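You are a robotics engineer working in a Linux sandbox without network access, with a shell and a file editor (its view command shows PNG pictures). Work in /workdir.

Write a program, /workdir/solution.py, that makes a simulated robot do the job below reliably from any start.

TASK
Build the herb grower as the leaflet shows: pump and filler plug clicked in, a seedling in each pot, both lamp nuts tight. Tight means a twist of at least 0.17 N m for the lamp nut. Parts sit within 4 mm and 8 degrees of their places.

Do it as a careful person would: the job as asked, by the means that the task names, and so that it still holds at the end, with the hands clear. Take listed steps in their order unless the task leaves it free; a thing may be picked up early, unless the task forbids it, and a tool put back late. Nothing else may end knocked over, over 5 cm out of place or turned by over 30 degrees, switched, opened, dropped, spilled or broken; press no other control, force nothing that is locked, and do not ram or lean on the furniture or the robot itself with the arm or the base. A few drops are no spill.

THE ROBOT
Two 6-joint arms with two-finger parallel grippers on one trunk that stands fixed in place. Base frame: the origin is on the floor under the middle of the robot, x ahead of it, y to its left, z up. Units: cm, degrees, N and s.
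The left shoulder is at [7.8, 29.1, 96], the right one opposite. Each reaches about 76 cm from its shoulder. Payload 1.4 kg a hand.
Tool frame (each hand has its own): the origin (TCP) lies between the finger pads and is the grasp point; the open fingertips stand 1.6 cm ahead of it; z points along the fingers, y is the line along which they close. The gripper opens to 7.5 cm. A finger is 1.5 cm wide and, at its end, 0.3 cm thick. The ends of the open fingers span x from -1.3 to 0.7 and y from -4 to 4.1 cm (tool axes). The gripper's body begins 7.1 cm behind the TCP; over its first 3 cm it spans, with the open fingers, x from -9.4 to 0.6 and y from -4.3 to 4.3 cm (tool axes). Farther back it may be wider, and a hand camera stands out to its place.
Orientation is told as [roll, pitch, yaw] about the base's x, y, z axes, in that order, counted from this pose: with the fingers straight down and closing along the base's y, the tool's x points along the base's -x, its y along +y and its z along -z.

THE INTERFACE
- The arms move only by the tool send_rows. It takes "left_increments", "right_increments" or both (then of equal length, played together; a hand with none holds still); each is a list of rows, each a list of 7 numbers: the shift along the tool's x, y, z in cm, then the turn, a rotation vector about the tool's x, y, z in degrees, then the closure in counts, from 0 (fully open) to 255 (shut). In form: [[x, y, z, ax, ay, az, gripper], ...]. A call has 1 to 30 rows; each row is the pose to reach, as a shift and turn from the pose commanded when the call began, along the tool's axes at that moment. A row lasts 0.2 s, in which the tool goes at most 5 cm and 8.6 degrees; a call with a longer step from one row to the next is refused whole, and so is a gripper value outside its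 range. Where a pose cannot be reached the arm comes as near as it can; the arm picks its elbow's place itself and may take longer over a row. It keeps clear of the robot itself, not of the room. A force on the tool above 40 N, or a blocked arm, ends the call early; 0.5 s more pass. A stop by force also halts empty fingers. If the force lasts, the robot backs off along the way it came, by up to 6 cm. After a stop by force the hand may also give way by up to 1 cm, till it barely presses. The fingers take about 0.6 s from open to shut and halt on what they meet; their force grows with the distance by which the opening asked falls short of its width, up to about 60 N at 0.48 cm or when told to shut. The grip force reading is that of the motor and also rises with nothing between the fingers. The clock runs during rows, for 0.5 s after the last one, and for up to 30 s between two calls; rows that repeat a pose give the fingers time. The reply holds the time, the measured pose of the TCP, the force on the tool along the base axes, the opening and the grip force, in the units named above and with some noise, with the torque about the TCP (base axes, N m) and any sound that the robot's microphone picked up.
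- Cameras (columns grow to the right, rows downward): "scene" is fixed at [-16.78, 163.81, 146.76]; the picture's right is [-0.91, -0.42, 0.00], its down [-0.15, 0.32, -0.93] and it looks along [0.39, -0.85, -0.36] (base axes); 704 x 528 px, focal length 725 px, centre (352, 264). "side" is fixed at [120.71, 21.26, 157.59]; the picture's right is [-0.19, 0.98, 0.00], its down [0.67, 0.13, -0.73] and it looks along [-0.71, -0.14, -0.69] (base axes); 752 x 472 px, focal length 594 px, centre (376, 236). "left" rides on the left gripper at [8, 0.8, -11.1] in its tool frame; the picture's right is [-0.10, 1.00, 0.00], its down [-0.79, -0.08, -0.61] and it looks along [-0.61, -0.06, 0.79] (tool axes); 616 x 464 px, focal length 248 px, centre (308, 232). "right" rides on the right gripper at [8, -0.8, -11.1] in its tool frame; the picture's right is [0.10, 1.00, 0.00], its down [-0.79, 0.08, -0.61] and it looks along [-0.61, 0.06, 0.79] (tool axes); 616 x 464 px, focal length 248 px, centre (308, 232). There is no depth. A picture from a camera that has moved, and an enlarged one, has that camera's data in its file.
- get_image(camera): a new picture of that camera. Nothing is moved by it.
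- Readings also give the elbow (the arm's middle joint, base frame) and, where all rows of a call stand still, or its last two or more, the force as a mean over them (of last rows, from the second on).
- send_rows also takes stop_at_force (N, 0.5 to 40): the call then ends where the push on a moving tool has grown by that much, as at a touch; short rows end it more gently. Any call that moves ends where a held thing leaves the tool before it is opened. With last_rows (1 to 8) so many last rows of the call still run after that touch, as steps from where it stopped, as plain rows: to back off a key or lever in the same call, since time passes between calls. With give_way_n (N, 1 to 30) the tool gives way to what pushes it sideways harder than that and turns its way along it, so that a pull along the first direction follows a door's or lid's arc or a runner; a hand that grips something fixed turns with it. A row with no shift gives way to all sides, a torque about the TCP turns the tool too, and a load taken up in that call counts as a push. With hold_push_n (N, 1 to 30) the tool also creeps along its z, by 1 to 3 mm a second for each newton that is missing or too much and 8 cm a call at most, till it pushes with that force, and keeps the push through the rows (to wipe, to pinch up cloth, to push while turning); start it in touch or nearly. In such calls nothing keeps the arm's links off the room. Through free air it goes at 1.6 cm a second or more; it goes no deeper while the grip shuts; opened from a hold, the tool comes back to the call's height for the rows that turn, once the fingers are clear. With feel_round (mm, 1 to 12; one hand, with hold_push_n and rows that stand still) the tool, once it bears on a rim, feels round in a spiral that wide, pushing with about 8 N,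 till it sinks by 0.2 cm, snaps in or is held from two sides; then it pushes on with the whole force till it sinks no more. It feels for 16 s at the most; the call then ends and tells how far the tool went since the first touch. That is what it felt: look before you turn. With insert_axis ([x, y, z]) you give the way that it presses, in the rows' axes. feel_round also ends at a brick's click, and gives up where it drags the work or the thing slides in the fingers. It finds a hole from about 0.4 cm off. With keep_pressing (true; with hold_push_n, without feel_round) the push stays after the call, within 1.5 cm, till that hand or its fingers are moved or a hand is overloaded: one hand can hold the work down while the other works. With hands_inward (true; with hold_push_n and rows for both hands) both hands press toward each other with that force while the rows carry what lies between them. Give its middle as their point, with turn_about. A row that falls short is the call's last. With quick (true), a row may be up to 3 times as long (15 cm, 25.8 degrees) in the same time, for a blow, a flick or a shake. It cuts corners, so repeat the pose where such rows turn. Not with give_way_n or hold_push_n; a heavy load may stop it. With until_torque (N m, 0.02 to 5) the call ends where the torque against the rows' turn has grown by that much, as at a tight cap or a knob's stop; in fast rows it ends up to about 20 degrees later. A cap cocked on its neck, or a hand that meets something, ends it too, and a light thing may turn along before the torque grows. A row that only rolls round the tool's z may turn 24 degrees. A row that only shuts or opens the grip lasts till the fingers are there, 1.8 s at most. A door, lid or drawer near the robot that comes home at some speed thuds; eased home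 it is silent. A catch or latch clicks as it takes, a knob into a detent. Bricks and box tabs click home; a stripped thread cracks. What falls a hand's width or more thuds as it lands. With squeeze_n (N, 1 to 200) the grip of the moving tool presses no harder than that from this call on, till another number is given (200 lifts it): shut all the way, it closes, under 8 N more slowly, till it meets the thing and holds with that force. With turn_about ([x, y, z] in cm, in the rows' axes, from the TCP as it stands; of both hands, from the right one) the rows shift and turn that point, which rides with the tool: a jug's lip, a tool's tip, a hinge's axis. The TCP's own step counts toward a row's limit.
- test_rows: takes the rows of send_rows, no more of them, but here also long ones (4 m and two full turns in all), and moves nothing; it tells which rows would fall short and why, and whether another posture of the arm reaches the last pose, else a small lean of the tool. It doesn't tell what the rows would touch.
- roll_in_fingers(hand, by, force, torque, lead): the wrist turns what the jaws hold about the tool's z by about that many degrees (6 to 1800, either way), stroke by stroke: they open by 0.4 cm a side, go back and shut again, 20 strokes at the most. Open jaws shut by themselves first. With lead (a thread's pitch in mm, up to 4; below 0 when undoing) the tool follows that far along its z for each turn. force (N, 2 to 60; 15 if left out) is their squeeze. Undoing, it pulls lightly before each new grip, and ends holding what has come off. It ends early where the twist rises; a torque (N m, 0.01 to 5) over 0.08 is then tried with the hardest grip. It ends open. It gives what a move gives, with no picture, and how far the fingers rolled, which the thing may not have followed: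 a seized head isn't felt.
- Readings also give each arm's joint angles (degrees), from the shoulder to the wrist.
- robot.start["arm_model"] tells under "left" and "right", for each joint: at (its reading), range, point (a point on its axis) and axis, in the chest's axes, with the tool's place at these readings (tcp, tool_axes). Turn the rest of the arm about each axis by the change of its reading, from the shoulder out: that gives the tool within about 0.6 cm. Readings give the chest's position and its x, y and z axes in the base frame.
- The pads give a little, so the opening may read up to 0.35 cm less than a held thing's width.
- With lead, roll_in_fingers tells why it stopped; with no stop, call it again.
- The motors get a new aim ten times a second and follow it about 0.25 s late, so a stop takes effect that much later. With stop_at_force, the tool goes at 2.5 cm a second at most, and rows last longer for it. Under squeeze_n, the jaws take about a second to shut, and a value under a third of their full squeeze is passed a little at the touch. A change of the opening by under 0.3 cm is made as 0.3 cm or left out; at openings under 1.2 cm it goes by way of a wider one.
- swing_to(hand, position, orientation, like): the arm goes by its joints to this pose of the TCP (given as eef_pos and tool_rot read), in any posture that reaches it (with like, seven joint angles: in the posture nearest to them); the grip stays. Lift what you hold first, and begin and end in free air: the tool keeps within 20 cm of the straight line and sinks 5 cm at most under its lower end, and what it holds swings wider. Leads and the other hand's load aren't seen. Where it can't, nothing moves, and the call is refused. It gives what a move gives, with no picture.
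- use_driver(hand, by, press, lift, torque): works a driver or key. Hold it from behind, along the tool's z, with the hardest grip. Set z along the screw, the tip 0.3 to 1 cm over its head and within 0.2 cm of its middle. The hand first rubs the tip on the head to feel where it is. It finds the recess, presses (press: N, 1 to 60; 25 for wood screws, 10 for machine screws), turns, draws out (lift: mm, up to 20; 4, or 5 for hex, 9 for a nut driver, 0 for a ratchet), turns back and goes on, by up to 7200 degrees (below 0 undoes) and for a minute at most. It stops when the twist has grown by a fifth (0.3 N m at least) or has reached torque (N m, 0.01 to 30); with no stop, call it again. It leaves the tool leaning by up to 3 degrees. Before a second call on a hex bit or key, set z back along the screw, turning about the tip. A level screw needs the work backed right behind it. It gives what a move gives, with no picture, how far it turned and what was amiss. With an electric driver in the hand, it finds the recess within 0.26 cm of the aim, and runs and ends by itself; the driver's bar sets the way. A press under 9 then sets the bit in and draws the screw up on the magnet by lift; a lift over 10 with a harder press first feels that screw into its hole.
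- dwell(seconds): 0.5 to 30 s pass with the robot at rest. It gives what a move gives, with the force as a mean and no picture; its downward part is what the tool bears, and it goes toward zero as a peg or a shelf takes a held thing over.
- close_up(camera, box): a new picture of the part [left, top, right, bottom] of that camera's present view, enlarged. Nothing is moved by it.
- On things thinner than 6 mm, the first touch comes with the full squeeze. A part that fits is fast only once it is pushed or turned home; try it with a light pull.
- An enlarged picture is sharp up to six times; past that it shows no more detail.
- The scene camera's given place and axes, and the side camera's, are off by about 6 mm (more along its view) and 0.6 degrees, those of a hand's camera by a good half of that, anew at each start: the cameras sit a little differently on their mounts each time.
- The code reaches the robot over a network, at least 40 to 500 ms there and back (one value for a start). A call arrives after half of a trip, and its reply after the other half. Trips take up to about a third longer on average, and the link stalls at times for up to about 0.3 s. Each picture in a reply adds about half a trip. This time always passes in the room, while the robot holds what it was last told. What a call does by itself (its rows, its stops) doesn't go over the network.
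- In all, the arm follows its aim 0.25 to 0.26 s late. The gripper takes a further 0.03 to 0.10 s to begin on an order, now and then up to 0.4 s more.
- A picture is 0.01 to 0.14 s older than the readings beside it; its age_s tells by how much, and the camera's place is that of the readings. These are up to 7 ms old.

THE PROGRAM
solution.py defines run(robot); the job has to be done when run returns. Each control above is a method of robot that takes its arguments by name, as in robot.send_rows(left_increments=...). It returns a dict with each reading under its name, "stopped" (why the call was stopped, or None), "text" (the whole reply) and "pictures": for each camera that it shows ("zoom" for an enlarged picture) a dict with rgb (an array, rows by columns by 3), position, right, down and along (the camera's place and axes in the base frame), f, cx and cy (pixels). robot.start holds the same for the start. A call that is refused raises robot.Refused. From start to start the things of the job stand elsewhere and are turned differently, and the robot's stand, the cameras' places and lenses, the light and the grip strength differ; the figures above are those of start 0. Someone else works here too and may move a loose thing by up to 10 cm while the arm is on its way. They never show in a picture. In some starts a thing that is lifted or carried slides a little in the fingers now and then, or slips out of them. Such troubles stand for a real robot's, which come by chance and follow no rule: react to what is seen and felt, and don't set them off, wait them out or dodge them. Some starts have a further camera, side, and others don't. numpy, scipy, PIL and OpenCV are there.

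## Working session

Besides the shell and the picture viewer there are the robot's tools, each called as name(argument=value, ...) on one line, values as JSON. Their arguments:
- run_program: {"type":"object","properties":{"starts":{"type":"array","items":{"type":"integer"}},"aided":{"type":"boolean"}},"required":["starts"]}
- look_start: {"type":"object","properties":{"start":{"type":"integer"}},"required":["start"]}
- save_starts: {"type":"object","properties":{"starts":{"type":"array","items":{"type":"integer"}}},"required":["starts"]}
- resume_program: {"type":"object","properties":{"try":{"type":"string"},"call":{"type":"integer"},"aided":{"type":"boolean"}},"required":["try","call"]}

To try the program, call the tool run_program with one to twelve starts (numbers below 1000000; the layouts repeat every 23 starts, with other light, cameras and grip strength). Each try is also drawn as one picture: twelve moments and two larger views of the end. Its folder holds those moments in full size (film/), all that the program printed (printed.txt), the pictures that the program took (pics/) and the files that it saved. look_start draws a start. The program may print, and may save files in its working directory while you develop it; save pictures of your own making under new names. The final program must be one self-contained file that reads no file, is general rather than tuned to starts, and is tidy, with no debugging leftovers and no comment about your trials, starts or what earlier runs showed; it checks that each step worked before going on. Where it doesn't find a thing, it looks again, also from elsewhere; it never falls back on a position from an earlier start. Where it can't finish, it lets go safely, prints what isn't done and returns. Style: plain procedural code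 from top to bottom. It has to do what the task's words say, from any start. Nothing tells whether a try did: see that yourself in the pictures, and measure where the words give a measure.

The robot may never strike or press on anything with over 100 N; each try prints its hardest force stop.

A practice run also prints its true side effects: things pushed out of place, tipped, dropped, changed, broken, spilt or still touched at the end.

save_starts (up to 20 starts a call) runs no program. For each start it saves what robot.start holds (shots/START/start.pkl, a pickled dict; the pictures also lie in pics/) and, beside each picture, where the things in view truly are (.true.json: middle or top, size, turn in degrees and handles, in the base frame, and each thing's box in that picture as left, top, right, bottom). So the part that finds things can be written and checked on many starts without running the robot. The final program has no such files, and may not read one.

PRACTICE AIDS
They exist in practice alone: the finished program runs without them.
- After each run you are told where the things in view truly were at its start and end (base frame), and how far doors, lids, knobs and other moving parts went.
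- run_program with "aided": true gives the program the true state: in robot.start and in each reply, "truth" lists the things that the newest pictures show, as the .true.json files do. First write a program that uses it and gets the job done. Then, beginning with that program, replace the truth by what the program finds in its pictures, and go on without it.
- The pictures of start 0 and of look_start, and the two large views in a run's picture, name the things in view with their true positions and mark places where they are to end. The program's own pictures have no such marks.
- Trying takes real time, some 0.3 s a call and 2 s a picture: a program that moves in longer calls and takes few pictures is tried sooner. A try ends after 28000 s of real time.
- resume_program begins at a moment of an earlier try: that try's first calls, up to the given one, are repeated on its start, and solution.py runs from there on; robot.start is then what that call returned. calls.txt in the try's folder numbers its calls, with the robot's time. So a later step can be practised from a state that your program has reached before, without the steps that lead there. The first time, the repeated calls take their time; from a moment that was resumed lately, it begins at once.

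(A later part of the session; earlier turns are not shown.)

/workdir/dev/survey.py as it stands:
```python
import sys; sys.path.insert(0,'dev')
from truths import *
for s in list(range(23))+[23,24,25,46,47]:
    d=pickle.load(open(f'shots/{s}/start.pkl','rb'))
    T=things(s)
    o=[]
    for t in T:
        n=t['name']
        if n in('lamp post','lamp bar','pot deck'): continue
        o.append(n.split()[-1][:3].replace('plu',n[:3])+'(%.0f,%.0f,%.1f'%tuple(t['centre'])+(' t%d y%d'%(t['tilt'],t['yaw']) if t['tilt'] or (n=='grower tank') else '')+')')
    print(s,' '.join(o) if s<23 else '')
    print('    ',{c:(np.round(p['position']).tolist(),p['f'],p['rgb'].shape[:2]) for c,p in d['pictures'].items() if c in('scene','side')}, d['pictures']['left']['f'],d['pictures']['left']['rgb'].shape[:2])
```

```bash
cd /workdir && cat src/arms.py src/see.py src/fit.py
```

```text
# ---------------------------------------------------------------- where an arm truly is

JOB = {}
ARMS = {}

# An arm's faults: joint zeros, sag per N m, backlash, the slack of joint 5, the trim and the camera's seat.
# The trim is a shift and turn of the whole arm, made by the joints, that takes out most of what the zeros do to the tool.
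ZEROS, SAG, LASH, SLACK, TRIM, SEAT = (slice(a, b) for a, b in ((0, 6), (6, 12), (12, 18), (18, 19), (19, 25), (25, 31)))
USUAL_FAULTS = np.r_[[0] * 6, 0, 0.044, 0.04, 0.34, 0.33, 0.3, -0.1, [-0.045] * 5, 0.15, 0.08, 0, -0.18, 0, -0.72, [0] * 7]
FAULT_DOUBT = np.r_[1, 0.7, 0.7, [3.5] * 3, [0.008] * 3, [0.08] * 3, [0.03] * 6, 0.05, [0.12] * 3, [0.15] * 3, [0.3] * 6]
TRIM_PER_ZERO = np.array([[0, 0, 0.46, 0.41, 0, 0], [0, 0, 0, 0, -0.142, 0.079], [0, 0, 0.18, -0.081, 0, 0],
                          [0, 0, 0, 0, 0, 0], [0, -0.88, -0.33, 0, 0, 0], [-1, 0, 0, 0, -0.246, 0]])
MOST_TRIM = 8.6


class Trouble(Exception):
    """A step that didn't go as it should."""


def begin(robot):
    JOB.clear()
    JOB.update(robot=robot, scene=[dict(kind="trunk", shape=TRUNK, T=pose())], lenses={})
    for camera, picture in robot.start["pictures"].items():
        JOB["lenses"][camera] = dict(lens_of(picture), T=camera_read(picture), gain=np.ones(3))
    for hand in HANDS:
        read = pose_read(hand, robot.start)
        ARMS[hand] = dict(command=read, aim=read, lead=np.zeros(6), way=np.zeros(6), counts=0, load=None, faults=USUAL_FAULTS.copy(),
                          mount=inv(read) @ camera_read(robot.start["pictures"][hand]))
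    note(robot.start)


def lens_of(picture):
    return dict(f=picture["f"], centre=np.array([picture["cx"], picture["cy"]]) - 0.5, size=np.array(picture["rgb"].shape[1::-1]))


def camera_read(picture):
    axes = np.array([picture["right"], picture["down"], picture["along"]]).T
    return pose(picture["position"], Rotation.from_matrix(axes).as_matrix())


def joint_errors(hand, q, way):
    """How far the joints are from their readings, and how that changes with each of the arm's faults."""
    T, places, axes = chain(hand, q)
    centres = np.array([places[1], (places[1] + places[2]) / 2, (places[2] + places[3]) / 2,
                        places[4] + 5 * axes[4], places[4], apply(T, [-4.2, 0, -9])])
    borne = np.triu(np.tile([0, 1.5, 1.0, 0.45, 0.4, 0.7], (6, 1))) * 0.0981
    levers = borne @ centres - borne.sum(1)[:, None] * places
    torques = axes[:, 1] * levers[:, 0] - axes[:, 0] * levers[:, 1]
    trimming = np.linalg.inv(np.c_[np.radians(np.cross(axes, ARM_BASE[hand] - places)), axes].T)
    trim = trimming @ ARMS[hand]["faults"][TRIM]
    worst = np.abs(trim).argmax()
    effects = np.c_[np.eye(6), np.diag(torques), np.diag(way), np.eye(6)[4] * np.tanh(torques / 0.1),
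                    trimming * MOST_TRIM / max(MOST_TRIM, abs(trim[worst])), np.zeros((6, 6))]
    errors = effects @ ARMS[hand]["faults"]
    if abs(trim[worst]) > MOST_TRIM:
        effects[:, TRIM] -= np.outer(trim / trim[worst], effects[worst, TRIM])
    return errors, effects


def readings_for(hand, true, way=np.zeros(6)):
    q = true
    for _ in range(4):
        q = np.maximum(true - joint_errors(hand, q, way)[0], JOINT_LOW - 1)
    return q


def seat_of(hand):
    seat = ARMS[hand]["faults"][SEAT]
    return pose(seat[:3], turn(seat[3:]))


def note(reply):
    """Take a reply's readings, and work out where the arms and their loads truly are."""
    JOB["reply"] = reply
    for hand, arm in ARMS.items():
        q = joints_read(hand, reply)
        true = q + joint_errors(hand, q, arm["way"])[0]
        arm.update(q=q, true=true, read=pose_read(hand, reply), width=reply[hand + "_grip_width"],
                   force=np.array(reply.get(hand + "_mean force", reply[hand + "_ft_force"])),
                   moment=np.array(reply[hand + "_moment"]))
        arm["mend"] = chain(hand, true)[0] @ inv(chain(hand, q)[0])
        arm["T"] = arm["mend"] @ arm["read"]
        if arm["load"]:
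            arm["load"]["T"] = arm["T"] @ arm["grasp"]


def ask(control, **arguments):
    reply = getattr(JOB["robot"], control)(**arguments)
    note(reply)
    return reply


def reach(hand, T, margin=3.0):
    """True joint angles for a true tool pose, or None where they or their readings would be out of range."""
    q = joints_for(hand, T)
    least = leeway(q).min()
    if margin < least < margin + MOST_TRIM:
        least = leeway(q - joint_errors(hand, q, np.zeros(6))[0]).min()
    return q if least > margin else None


def robot_bodies(hand):
    return arm_bodies(hand, ARMS[hand]["true"], ARMS[hand]["width"])


# ---------------------------------------------------------------- moving an arm

def counts_for(width):
    return int(np.clip(round((7.5 - width) * 34.3), 0, 255))


def commands_for(hand, path):
    """The poses to command for a path of true joint angles."""
    arm = ARMS[hand]
    commands = []
    for before, q in zip([arm["true"]] + path, path):
        arm["way"] = np.clip(arm["way"] + (q - before) / 0.4, -1, 1)
        commands.append(chain(hand, readings_for(hand, q, arm["way"]))[0])
    arm["aim"] = chain(hand, path[-1])[0]
    return commands


def in_steps(start, poses, length=4.8, degrees=8.4):
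    """The poses, with more between them wherever a step would be longer than allowed."""
    steps = []
    for A, B in zip([start] + poses, poses):
        count = max(1, math.ceil(max(np.divide(gap(A, B), (length, degrees)))))
        steps += [between(A, B, (i + 1) / count) for i in range(count)]
    return steps


def send(commands, **options):
    """Play commanded poses for one hand or both."""
    most = 25 if options.get("quick") else 8.4
    commands = {hand: in_steps(ARMS[hand]["command"], poses, 4.8, most) for hand, poses in commands.items()}
    count = max(map(len, commands.values()))
    for first in range(0, count, 30):
        rows = {}
        for hand, poses in commands.items():
            arm = ARMS[hand]
            batch = [poses[min(i, len(poses) - 1)] for i in range(first, min(first + 30, count))]
            steps = [inv(arm["command"]) @ T for T in batch]
            rows[hand + "_increments"] = [[*D[:3, 3].tolist(), *turn_of(D).tolist(), arm["counts"]] for D in steps]
            arm["command"] = batch[-1]
        stopped = ask("send_rows", **rows, **options)["stopped"]
        if stopped:
            for hand in commands:
                ARMS[hand].update(command=ARMS[hand]["read"], aim=ARMS[hand]["T"], lead=np.zeros(6))
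            raise Trouble(stopped)


def follow(hand, path, **options):
    send({hand: commands_for(hand, path)}, **options)


def by_joints(hand, a, b, length=3.5, degrees=7.0):
    """A path that turns all joints evenly from one set of angles to another."""
    poses = [chain(hand, a + (b - a) * s)[0] for s in np.linspace(0, 1, 5)]
    count = max(1, math.ceil(4 * np.max([np.divide(gap(A, B), (length, degrees)) for A, B in zip(poses, poses[1:])])))
    return [a + (b - a) * (i + 1) / count for i in range(count)]


# ---------------------------------------------------------------- taking pictures

def project(view, points):
    """Pixel places and depths of points in a view."""
    C = view["eye"]["T"]
    local = (points - C[:3, 3]) @ C[:3, :3]
    depth = np.maximum(local[..., 2], 0.3)
    return view["f"] * local[..., :2] / depth[..., None] + view["centre"], local[..., 2]


def rays_of(view, pixels):
    flat = (pixels - view["centre"]) / view["f"]
    return unit(np.c_[flat, np.ones(len(flat))]) @ view["eye"]["T"][:3, :3].T


def in_picture(view, pixels, depth, border=3):
    return (depth > 2) & np.all((pixels > border) & (pixels < view["size"] - 1 - border), axis=-1)


def sample(image, pixels):
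    pixels = pixels.astype(np.float32)
    return cv2.remap(image, pixels[..., 0], pixels[..., 1], cv2.INTER_LINEAR, borderMode=cv2.BORDER_REPLICATE)


def ramp(values, nought, full):
    return np.clip((values - nought) / (full - nought), 0, 1)


def colours_of(rgb):
    """How well balanced pixels suit each of the named colours, from 0 to 1, along a last axis."""
    r, g, b = np.moveaxis(np.log(rgb + np.float32(12)), -1, 0)
    light = (r + g + b) / 3
    leaf = ramp(g - r, 0.05, 0.2) * ramp(g - b, 0.08, 0.25)
    blue = ramp(b - r, 0.3, 0.6) * ramp(b - g, 0.12, 0.3)
    plain = (1 - leaf) * (1 - blue)
    dark, ruddy = np.maximum(plain * ramp(light, 4.45, 4.0), ramp(light, 3.6, 3.2)), ramp(r - g, 0.12, 0.26)
    return np.stack([dark * (1 - 0.3 * ruddy),
                     dark * (0.7 + 0.3 * ruddy),
                     leaf * ramp(b - r, -0.5, -0.25),
                     blue,
                     plain * ramp(light, 4.2, 4.7) * ramp(b - r, -0.26, -0.13),
                     plain * ramp(light, 3.8, 4.2) * ramp(b - r, -0.36, -0.16),
                     plain * ramp(light, 3.9, 4.3) * ramp(b - r, -0.13, -0.28),
                     np.ones_like(light)], axis=-1)


def balance(view):
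    """Take the camera's brightness and colour cast out of a view."""
    view["balanced"] = cv2.GaussianBlur(view["rgb"] * np.float32(JOB["lenses"][view["camera"]]["gain"]), (0, 0), 0.6)


def covered_by(view, bodies):
    """The part of a picture that these bodies cover, with a rim round it."""
    u, v = np.meshgrid(np.arange(3.5, view["size"][0], 8), np.arange(3.5, view["size"][1], 8))
    who = cast(view["eye"]["T"][:3, 3], rays_of(view, np.c_[u.ravel(), v.ravel()]), bodies)[1].reshape(u.shape)
    return cv2.resize(cv2.dilate((who >= 0).astype(np.uint8), np.ones((3, 3))), tuple(view["size"].tolist())) > 0


def camera_now(camera):
    """A camera as it stands, without a picture."""
    lens = JOB["lenses"][camera]
    if camera in HANDS:
        return dict(lens, eye=dict(T=ARMS[camera]["T"] @ ARMS[camera]["mount"] @ seat_of(camera), doubt=(0.08, 0.1)))
    return dict(lens, eye=dict(T=lens["T"], doubt=(0.2, 0.06)))


def take(camera, points=None):
    """A view from a camera: the whole picture, or the part round some points, enlarged."""
    view = dict(camera_now(camera), camera=camera)
    if points is None:
        picture = JOB["robot"].get_image(camera=camera)["pictures"][camera]
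    else:
        pixels = np.clip(project(view, points)[0], 0, view["size"])
        half = np.clip((np.ptp(pixels, axis=0) / view["size"]).max(), 1 / 6, 1) * view["size"] / 2
        middle = np.clip((pixels.min(0) + pixels.max(0)) / 2, half, view["size"] - half)
        box = np.round(np.r_[middle - half, middle + half]).astype(int).tolist()
        picture = JOB["robot"].close_up(camera=camera, box=box)["pictures"]["zoom"]
    view.update(lens_of(picture), rgb=picture["rgb"], arms=robot_bodies("left") + robot_bodies("right"))
    if camera in HANDS:
        arm = ARMS[camera]
        view.update(q=arm["q"], way=arm["way"], read=camera_read(picture))
        view["eye"]["T"] = arm["mend"] @ view["read"] @ seat_of(camera)
    view["hidden"] = covered_by(view, view["arms"])
    balance(view)
    return view


# ---------------------------------------------------------------- fitting shapes to pictures

CONTRASTS = np.array([[0.33, 0.7, -0.35], [0.33, -0.7, -0.35], [0.33, 0.0, 0.7]], np.float32)
SWELL = 0.04  # how much fatter or thinner than its shape a thing may look


def outline(body, view, scene):
    """Points on the edges of a body that a view should show, with the colours expected on both sides.

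    A face that is seen nearly edge on mirrors the room, so no colour is expected of it."""
    origin = view["eye"]["T"][:3, 3]
    eye = apply(inv(body["T"]), origin)
    a, b, left, right = body["shape"]["edges"].transpose(1, 0, 2)
    sees_left, sees_right = ((eye - a) * left).sum(1) > 0, ((eye - a) * right).sum(1) > 0
    shown = (sees_left != sees_right) | (sees_left & ((left * right).sum(1) < 0.5))
    a, b = a[shown], b[shown]
    spacing = np.maximum(4 * np.linalg.norm((a + b) / 2 - eye, axis=1) / view["f"], 0.05 + body["shape"]["radius"] / 80)
    local, which = along_edges(a, b, spacing)
    points = apply(body["T"], local)
    pixels, depth = project(view, points)
    keep = in_picture(view, pixels, depth)
    if keep.sum() < 6:
        return None
    local, points, pixels, depth, which = local[keep], points[keep], pixels[keep], depth[keep], which[keep]
    tangent = unit(project(view, points + 0.01 * unit(b - a)[which] @ body["T"][:3, :3].T)[0] - pixels)
    normal = tangent[:, ::-1] * [1, -1]
    scale = view["f"] / depth
    aside = np.maximum(1.2, 0.05 * scale)[:, None] * normal
    bodies = [body] + [other for other in scene if other is not body] + view["arms"]
    met, who, colour = [v.reshape(5, -1) for v in
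                        cast(origin, rays_of(view, np.vstack([pixels + k * aside for k in (0, -1, 1, -3, 3)])), bodies)]
    distance = np.linalg.norm(points - origin, axis=1)
    covered = (who > 0) & (met < distance - 0.3) & (who >= len(bodies) - len(view["arms"]))
    keep = (met[0] > distance - 0.15) & ~covered.any(0) & (who[1:3] == 0).any(0)
    keep &= (colour[1] != colour[2]) | ~np.isin(colour[1], (BLACK, BROWN))
    colour[1:3][(who[1:3] == who[3:]) & (np.abs(met[1:3] - met[3:]) * scale > 7 * np.linalg.norm(aside, axis=1))] = OTHER
    if keep.sum() < 6:
        return None
    return dict(body=body, view=view, local=local[keep], pixels=pixels[keep], normal=normal[keep], scale=scale[keep],
                colours=colour[1:3, keep].T, outward=(who[1, keep] == 0) * 1.0 - (who[2, keep] == 0))


def search_edges(line, reach):
    """Look across an outline, `reach` cm to either side, for the three likeliest edges at each point."""
    step = np.maximum(0.6, reach * line["scale"] / 14)
    steps = np.arange(-17, 18)
    across = line["pixels"][:, None] + (step[:, None] * steps)[..., None] * line["normal"][:, None]
    sideways = (line["normal"][:, ::-1] * [1, -1] * np.maximum(1.2, 0.04 * line["scale"])[:, None])[:, None]
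    rgb = sum(sample(line["view"]["balanced"], across + k * sideways) for k in (-1, 0, 1)) / 3
    slope = np.linalg.norm((rgb[:, 2:] - rgb[:, :-2]) @ CONTRASTS, axis=2)
    before, here, after = slope[:, 1:-3], slope[:, 2:-2], slope[:, 3:-1]
    place = (steps[3:-3] + np.clip(0.5 * (after - before) / np.maximum(2 * here - before - after, 1e-3), -0.5, 0.5))
    place *= step[:, None]
    score = here ** 2 / (here ** 2 + 12.0 ** 2) * (here >= before) * (here > after) * (here > 4)
    score *= np.abs(place) < (reach * line["scale"] + 2)[:, None]
    suits = np.take_along_axis(colours_of(rgb), line["colours"][:, None], 2)
    unknown = line["colours"] == OTHER
    suits -= 0.7 * suits[..., ::-1] * (unknown > unknown[:, ::-1])[:, None]
    score *= (0.15 + 0.85 * suits[:, :-6, 0]) * (0.15 + 0.85 * suits[:, 6:, 1])
    best = np.argsort(-score, axis=1)[:, :3]
    line["found"], line["score"] = np.take_along_axis(place, best, 1), np.take_along_axis(score, best, 1)


def alone(body, *doubt):
    """A group of one body, with its doubt told about its middle."""
    return [body], doubt, pose(middle_of(body))


def fit(views, groups, scene, reaches=(0.6, 0.25, 0.1), steady=False):
    """Move bodies, and within their doubt the cameras, till the outlines lie on the edges in the pictures.

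    A group holds bodies that move as one, how far they may be from where they are believed to be, in cm and degrees,
    and the frame in which that is told. Each body is given the number of its outline points in view and the share of
    them that found an edge."""
    eyes = {id(view["eye"]): view["eye"] for view in views}.values()
    bodies = [body for group in groups for body in group[0]]
    groups = groups + [([eye], (1e-3, 1e-3) if steady else eye["doubt"], eye["T"]) for eye in eyes]
    pivots = [frame[:3, 3].copy() for _, _, frame in groups]
    number = {id(thing): i for i, group in enumerate(groups) for thing in group[0]}
    firmness = block_diag(*[frame[:3, :3] / half ** 2 @ frame[:3, :3].T for _, doubt, frame in groups
                            for half in np.repeat(doubt, 6 // len(doubt)).reshape(2, 3)])
    slots, moved = np.arange(len(firmness)).reshape(-1, 6), np.zeros(len(firmness))
    lines = []
    for reach in reaches:
        lines = [line for view in views for body in bodies for line in [outline(body, view, scene)] if line]
        for line in lines:
            search_edges(line, reach)
        for width in np.array([0.7, 0.5, 0.35, 0.25, 0.2]) * reach:
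            H, g = firmness.copy(), -firmness @ moved
            for line in lines:
                body, view = line["body"], line["view"]
                C = view["eye"]["T"]
                points = apply(body["T"], line["local"])
                pixels, depth = project(view, points)
                misses = line["found"] - ((pixels - line["pixels"]) * line["normal"]).sum(1)[:, None]
                trust = line["score"] / (1 + misses ** 2 / (1 + (1.5 * width * line["scale"][:, None]) ** 2)) ** 2
                pick = np.arange(len(trust)), trust.argmax(1)
                noise = np.hypot(0.6, 0.03 * line["scale"])
                line["good"] = (np.abs(misses[pick]) < 2 * noise) & (line["score"][pick] > 0.08)
                weight = trust[pick] / noise ** 2 / (3 + len(noise) / (10 * body["shape"]["radius"]))
                pull = np.c_[view["f"] * line["normal"], -((pixels - view["centre"]) * line["normal"]).sum(1)]
                pull = pull / np.maximum(depth, 1)[:, None] @ C[:3, :3].T
                i, j = number[id(body)], number[id(view["eye"])]
                J = np.c_[pull, np.radians(np.cross(points - pivots[i], pull)), -pull, -np.radians(np.cross(points - pivots[j], pull))]
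                k, swell = np.r_[slots[i], slots[j]], SWELL * line["outward"] * line["scale"]
                weighed = (J - np.outer(swell, swell * weight @ J) / (1 + swell * weight @ swell)) * weight[:, None]
                H[np.ix_(k, k)] += weighed.T @ J
                g[k] += weighed.T @ misses[pick]
            change = np.linalg.solve(H, g)
            moved += change
            for group, pivot, step in zip(groups, pivots, change.reshape(-1, 6)):
                for thing in group[0]:
                    thing["T"] = shifted(about(pivot, step[3:]) @ thing["T"], step[:3])
                pivot += step[:3]
    for body in bodies:
        good = np.concatenate([line["good"] for line in lines if line["body"] is body] + [[False]])
        body["seen"], body["match"] = len(good) - 1, good.mean()
    return lines
```

```bash
cd /workdir && cat src/calib.py src/survey.py src/ground.py
```

```text
# ---------------------------------------------------------------- learning the arms' faults from pictures of the room

def landmarks(view):
    """Describe the distinct spots of a picture that aren't on the robot."""
    grey = cv2.cvtColor(view["rgb"], cv2.COLOR_RGB2GRAY)
    spots, marks = cv2.SIFT_create(2000, contrastThreshold=0.015).detectAndCompute(grey, (~view["hidden"]).astype(np.uint8))
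    if len(spots) < 2:
        return np.zeros((2, 2)), np.zeros((2, 128), np.float32)
    flat = (np.array([spot.pt for spot in spots]) - 0.25 - view["centre"]) / view["f"]
    return flat, np.sqrt(marks / marks.sum(1, keepdims=True))


def tracks(views, spots, slack):
    """Spots that several views share: each sighting's view, the spot's number and its place in the picture plane."""
    first = np.cumsum([0] + [len(flat) for flat, _ in spots])
    rays = [unit(np.c_[flat, np.ones(len(flat))]) @ view["eye"]["T"][:3, :3].T for view, (flat, _) in zip(views, spots)]
    links = []
    for i, j in itertools.combinations(range(len(views)), 2):
        likeness = spots[i][1] @ spots[j][1].T
        a, b = np.arange(len(likeness)), likeness.argmax(1)
        best = likeness[a, b]
        keep = best >= likeness.max(0)[b]
        likeness[a, b] = 0
        keep &= 1 - best < 0.65 * (1 - likeness.max(1))
        base = views[j]["eye"]["T"][:3, 3] - views[i]["eye"]["T"][:3, 3]
        keep &= np.abs((unit(np.cross(base, rays[i])) * rays[j][b]).sum(1)) < slack
        a, b = a[keep], b[keep]
        if slack > 0.02:
            agree = cv2.findEssentialMat(spots[i][0][a], spots[j][0][b], np.eye(3), cv2.RANSAC, 0.99, 0.004, 100)[1] \
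                if len(a) >= 14 else None
            if agree is None or agree.sum() < 13:
                continue
            a, b = a[agree.ravel() > 0], b[agree.ravel() > 0]
        links.append(np.c_[a + first[i], b + first[j]])
    links = np.vstack(links).T
    graph = sparse.coo_matrix((np.ones(links.shape[1]), tuple(links)), shape=(first[-1], first[-1]))
    seen = np.repeat(np.arange(len(views)), np.diff(first)), connected_components(graph, directed=False)[1]
    return sift_tracks((*seen, np.vstack([flat for flat, _ in spots])), np.ones(first[-1], bool))


def sift_tracks(sightings, keep):
    where, which, flat = sightings
    pairs = np.unique(np.c_[which, where][keep], axis=0)
    keep = keep & (np.bincount(pairs[:, 0], minlength=which.max() + 1)[which] >= 3)
    return where[keep], np.unique(which[keep], return_inverse=True)[1], flat[keep]


def sum_by(which, values):
    total = np.zeros((which.max() + 1, *values.shape[1:]))
    np.add.at(total, which, values)
    return total


def cross_rays(cameras, sightings):
    """The points where the sight lines of each spot meet, and by what angle each line misses."""
    where, which, flat = sightings
    origins = cameras[where, :3, 3]
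    rays = unit(np.einsum("nij,nj->ni", cameras[where, :3, :3], np.c_[flat, np.ones(len(flat))]))
    misses = np.ones(len(rays))
    for _ in range(4):
        M = (np.eye(3) - rays[:, :, None] * rays[:, None]) / (misses[:, None, None] + 0.01)
        points = np.linalg.solve(sum_by(which, M) + 1e-9 * np.eye(3), sum_by(which, M @ origins[..., None]))[..., 0]
        misses = np.linalg.norm(unit(points[which] - origins) - rays, axis=1)
    return points, misses


def place_cameras(views, jitter):
    """Set the views' cameras by the arms' faults. Gives them, and how they move with the faults and the jitter."""
    size = len(USUAL_FAULTS)
    effects = np.zeros((len(views), 6, 2 * size + jitter.size))
    for i, view in enumerate(views):
        hand, first = view["camera"], size * HANDS.index(view["camera"])
        errors, changes = joint_errors(hand, view["q"], view["way"])
        T, places, axes = chain(hand, view["q"] + errors + jitter[i])
        C = view["eye"]["T"] = T @ inv(chain(hand, view["q"])[0]) @ view["read"] @ seat_of(hand)
        turns = np.c_[np.radians(np.cross(axes, C[:3, 3] - places)), axes].T
        effects[i, :, first:first + size] = turns @ changes
        effects[i, :, first:first + size][:, SEAT] = np.kron(np.eye(2), C[:3, :3])
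        effects[i, :, 2 * size + 6 * i:2 * size + 6 * i + 6] = turns
    return np.array([view["eye"]["T"] for view in views]), effects.reshape(6 * len(views), -1)


def adjust(views, sightings, jitter, widths):
    """Bundle adjustment of the arms' faults. Gives the spots whose place came out surely."""
    where, which, flat = sightings
    surprise = np.diag(1 / FAULT_DOUBT)
    surprise[TRIM, ZEROS] = -TRIM_PER_ZERO / FAULT_DOUBT[TRIM, None]
    firmness = block_diag(surprise.T @ surprise, surprise.T @ surprise, np.eye(jitter.size) / 0.08 ** 2)
    points = None
    for width in np.array(widths) / views[0]["f"]:
        cameras, effects = place_cameras(views, jitter)
        if points is None or width > 0.005:
            points = cross_rays(cameras, sightings)[0]
        R, offset = cameras[where, :3, :3], points[which] - cameras[where, :3, 3]
        local = np.einsum("nji,nj->ni", R, offset)
        depth = np.maximum(local[:, 2:], 3)
        misses = flat - local[:, :2] / depth
        trust = (local[:, 2] > 3) / (1 + (misses ** 2).sum(1) / width ** 2)
        weight = (trust / (0.6 * width))[:, None]
        pull = (R[:, :, :2].transpose(0, 2, 1) - (local[:, :2] / depth)[..., None] * R[:, None, :, 2]) * (weight / depth)[..., None]
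        swing = -np.concatenate([pull, np.radians(np.cross(offset[:, None], pull))], axis=2)
        rows = np.arange(len(flat) + 1)
        by_point = sparse.bsr_matrix((pull, which, rows)).tocsr()
        by_camera = sparse.bsr_matrix((swing, where, rows), shape=(2 * len(flat), 6 * len(views))).tocsr()
        spread = np.linalg.inv(sum_by(which, pull.transpose(0, 2, 1) @ pull) + 1e-6 * np.eye(3))
        loose = sparse.bsr_matrix((spread, np.arange(len(points)), np.arange(len(points) + 1))).tocsr()
        shared, wanted = by_camera.T @ by_point, (misses * weight).ravel()
        H = effects.T @ (by_camera.T @ by_camera - shared @ loose @ shared.T).toarray() @ effects
        g = effects.T @ (by_camera.T @ wanted - shared @ (loose @ (by_point.T @ wanted)))
        unusual = np.concatenate([ARMS[hand]["faults"] - USUAL_FAULTS for hand in HANDS] + [jitter.ravel()])
        change = np.linalg.solve(H + firmness, g - firmness @ unusual)
        for hand, step in zip(HANDS, change[:-jitter.size].reshape(2, -1)):
            ARMS[hand]["faults"] += step
        jitter += change[-jitter.size:].reshape(-1, 6)
        points += (loose @ (by_point.T @ wanted - shared.T @ (effects @ change))).reshape(-1, 3)
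    return points[(np.trace(spread, axis1=1, axis2=2) < 0.5 ** 2) & (np.bincount(which, trust > 0.4) >= 3)]


def calibrate(views):
    """Learn the arms' faults. Gives points on the surfaces around."""
    spots = [landmarks(view) for view in views]
    jitter = np.zeros((len(views), 6))
    for slack, widths in ((0.25, (30, 20, 20, 10, 10, 5, 5, 3, 2, 1, 1)), (0.008, (2, 1, 0.7, 0.7, 0.7))):
        sightings = tracks(views, spots, slack)
        misses = cross_rays(place_cameras(views, jitter)[0], sightings)[1]
        points = adjust(views, sift_tracks(sightings, misses < 1.5 * slack), jitter, widths)
        print('   sightings',len(misses),np.bincount(sightings[0]).min(),'median miss px',round(np.median(misses)*247,2),'jit',jitter.std(0),len(points))  # DEV
    return points


# ---------------------------------------------------------------- a first look round

# Poses of the left hand, high above any table: x, y, z, heading, tilt and lean. The right hand mirrors them.
SURVEY = ((46, 11, 93, 15, 60, -30), (37, 12, 93, 35, 20, -35), (40, 11, 95, 35, -10, -15), (51, 30, 93, 95, 15, -5),
          (45, 37, 94, 90, 60, -5), (30, 60, 95, 60, 45, 0), (20, 54, 95, 70, 0, 10), (23, 59, 102, 15, -5, 25),
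          (27, 66, 107, -35, 0, 35), (35, 64, 94, -15, 30, -5), (39, 58, 92, -35, 60, 25), (32, 40, 92, -45, 50, -10),
          (52, 22, 93, -70, 65, 40), (54, 21, 109, -95, -15, 40), (48, 26, 98, -5, 25, 0))


def survey():
    """Views of the table and the room from many poses of both hands."""
    views = []
    for x, y, z, heading, tilt, lean in SURVEY:
        goals = {hand: joints_for(hand, pose([x, y * s, z], tool_turn(heading * s, tilt, lean * s))) for hand, s in SIDE.items()}
        send({hand: commands_for(hand, by_joints(hand, ARMS[hand]["true"], q) + [q]) for hand, q in goals.items()})
        views += [take(hand) for hand in HANDS]
    return views


# ---------------------------------------------------------------- the table

WOOD_RGB, MAT_RGB = np.array([193.0, 161.0, 108.0]), np.array([145.0, 133.0, 101.0])
CELL = 0.3
MAP_CORNER, MAP_SIZE = np.array([-15.0, -96.0]), (370, 640)
MAP = np.stack(np.indices(MAP_SIZE), axis=2) * CELL + MAP_CORNER


def from_above(view, image, z):
    """A picture laid onto the map of the level plane at a height."""
    lens = np.array([[view["f"], 0, view["centre"][0]], [0, view["f"], view["centre"][1]], [0, 0, 1]])
    H = lens @ inv(view["eye"]["T"])[:3] @ np.array([[0, CELL, MAP_CORNER[0]], [CELL, 0, MAP_CORNER[1]], [0, 0, z], [0, 0, 1]])
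    return cv2.warpPerspective(image, H, MAP_SIZE[::-1], flags=cv2.INTER_LINEAR | cv2.WARP_INVERSE_MAP)


def sharpness(view, z):
    """How well a view would show each cell of the map, from 0 to 1."""
    C = view["eye"]["T"]
    depth = (MAP - C[:2, 3]) @ C[:2, 2] + (z - C[2, 3]) * C[2, 2]
    return np.float32((depth > 5) / np.maximum(7 * depth / view["f"], 1) ** 2)


def relief(views, heights):
    """For each cell of the map: the height at which the views agree best about the grain there, and how well."""
    grains, weights = [], []
    for view in views:
        weights.append(from_above(view, np.float32(~view["hidden"]), np.mean(heights)) * sharpness(view, np.mean(heights)))
        grey = np.log(view["rgb"].mean(2, dtype=np.float32) + 8)
        grain = cv2.GaussianBlur(grey, (0, 0), 0.9) - cv2.GaussianBlur(grey, (0, 0), 3)
        grains.append(grain / np.sqrt(cv2.GaussianBlur(grain ** 2, (0, 0), 3) + 1e-5) * ~view["hidden"])
    best, level = np.zeros(MAP_SIZE, np.float32), np.zeros(MAP_SIZE)
    for z in heights:
        laid = [from_above(view, grain, z) * weight for view, grain, weight in zip(views, grains, weights)]
        agreement = cv2.blur(sum(laid) ** 2 - sum(one ** 2 for one in laid), (9, 9))
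        level[agreement > best] = z
        best = np.maximum(best, agreement)
    return level, best / (cv2.blur(sum(weights) ** 2 - sum(weight ** 2 for weight in weights), (9, 9)) + 2)


def main_plane(points, thickness, suits):
    """The plane that most points lie in, among those whose upward normal suits: a point, that normal and the points."""
    chance = np.random.default_rng(0)
    best = np.zeros(len(points), bool)
    for a, b, c in points[chance.integers(len(points), size=(3000, 3))]:
        normal = unit(np.cross(b - a, c - a))
        if normal @ normal > 0.5 and suits(normal * np.sign(normal[2])):
            best = max(best, np.abs((points - a) @ normal) < thickness, key=np.count_nonzero)
    for _ in range(4):
        middle = points[best].mean(0)
        normal = np.linalg.svd(points[best] - middle, full_matrices=False)[2][2]
        best = np.abs((points - middle) @ normal) < thickness
    return middle, normal * np.sign(normal[2]), points[best]


def crowded(points, radius, count):
    return points[KDTree(points).query_ball_point(points, radius, return_length=True) > count]


def find_table(views, points):
    """Find the table top by its grain."""
    near = points[(np.linalg.norm(points[:, :2], axis=1) < 100) & (points[:, 2] > 50), 2]
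    lowest = min(z for z in near if np.mean(np.abs(near - z) < 1.5) > 0.05)
    level, agreement = relief(views, lowest + np.arange(-4.5, 3.5, 0.2))
    grained = np.dstack([MAP, level])[::3, ::3][agreement[::3, ::3] > 0.3]
    middle, _, top = main_plane(grained, 0.2, lambda normal: normal[2] > 0.999)
    JOB.update(table=middle[2], wood=crowded(top, 6, 30))
    rim = cv2.boxPoints(cv2.minAreaRect(np.float32(JOB["wood"][:, :2])))
    table = dict(kind="table", shape=shape(solid([(x, y, middle[2] - d) for x, y in rim for d in (0, 3)], WOOD)), T=pose())
    JOB["on table"] = off_by([table], middle[2]) < 4
    return table


def find_board(points, table):
    """The board that holds the leaflet: the largest steep face over the table, with what stands behind it."""
    over = clearances(points * [1, 1, 0] + JOB["table"] * UP, [table]) < 1
    middle, normal, face = main_plane(points[over & (points[:, 2] > JOB["table"] + 3)], 0.3, lambda normal: normal[2] < 0.8)
    along = unit(np.cross(UP, normal))
    rising = np.cross(normal, along) / np.cross(normal, along)[2]
    ends = (face - middle) @ along
    corners = np.array([middle + end * along + (z - middle[2]) * rising
                        for end in (ends.min() - 2.5, ends.max() + 2.5) for z in (JOB["table"], face[:, 2].max() + 4)])
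    JOB["square"] = np.array([along, np.cross(UP, along), UP]).T
    return dict(kind="board", shape=shape(solid(np.vstack([corners, corners - 15 * normal * [1, 1, 0]]), WHITE)), T=pose())


def find_slab(views, kind, half_x, half_y, low, high, warmer, allowed):
    """A slab that lies square to the board, found by being warmer or cooler in colour than what is round it."""
    total, weights = np.zeros(MAP_SIZE, np.float32), 1e-3
    for view in views:
        rgb = from_above(view, view["balanced"], high)
        weight = from_above(view, np.float32(~view["hidden"]), high) * sharpness(view, high) ** 2
        total += np.clip(np.log((rgb[..., 0] + 12) / (rgb[..., 1] + 12)), 0.06, 0.25) * weight
        weights += weight
    size = int((half_x + half_y) / CELL) + 5
    cells = (np.stack(np.indices((2 * size + 1,) * 2), axis=2) - size) * CELL @ JOB["square"][:2, :2]
    outside = (np.abs(cells) - [half_x, half_y]).max(2)
    inner, outer = (outside > -0.8) & (outside < 0), (outside > 0) & (outside < 0.8)
    score = cv2.filter2D(total / weights, -1, warmer * (inner / inner.sum() - outer / outer.sum())) * allowed
    x, y = MAP.reshape(-1, 2)[score.argmax()]
    return dict(kind=kind, shape=shape(solid(block(half_x, half_y, low, high), WOOD)), T=pose([x, y, 0], JOB["square"]))


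def off_by(bodies, z, most=5.0):
    """For each cell of the map at a height, the distance to some bodies."""
    return clearances(np.dstack([MAP, np.full(MAP_SIZE, z)]).reshape(-1, 3), bodies, most).reshape(MAP_SIZE)


def find_fittings(views):
    """The mat, and on it the seedlings' rack and the two sticks that the posts lie on."""
    top = JOB["mat"] = JOB["table"] + 0.9
    found = [find_slab(views, "mat", 42, 16, top - 3, top, -1, JOB["on table"])]
    inside = ndimage.binary_erosion(off_by(found, top - 0.5) < 0, iterations=10)
    learn_gains(views, np.c_[MAP[inside], np.full(inside.sum(), top)][::7], MAT_RGB, 50)
    found.append(find_slab(views, "rack", 11.2, 2.3, top - 1, top + 1.5, 1, inside))
    for _ in range(2):
        found.append(find_slab(views, "stick", 5.6, 0.45, top - 1, top + 0.8, 1, inside & (off_by(found[1:], top) > 2.5)))
    return found


def learn_gains(views, points, colour, percentile):
    """Set each camera's gains so that a surface has its known colour."""
    for camera in {view["camera"] for view in views}:
        seen = [colour[None]]
        for view in (view for view in views if view["camera"] == camera):
            pixels, depth = project(view, points)
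            u, v = pixels[in_picture(view, pixels, depth)].astype(int).T
            rgb = view["rgb"][v, u]
            seen.append(rgb[~view["hidden"][v, u] & (rgb[:, 0] > 1.1 * rgb[:, 2] + 8)])
        JOB["lenses"][camera]["gain"] = colour / np.percentile(np.vstack(seen), percentile, axis=0)
        print('   gain',camera,JOB["lenses"][camera]["gain"])  # DEV
    for view in views:
        balance(view)
```

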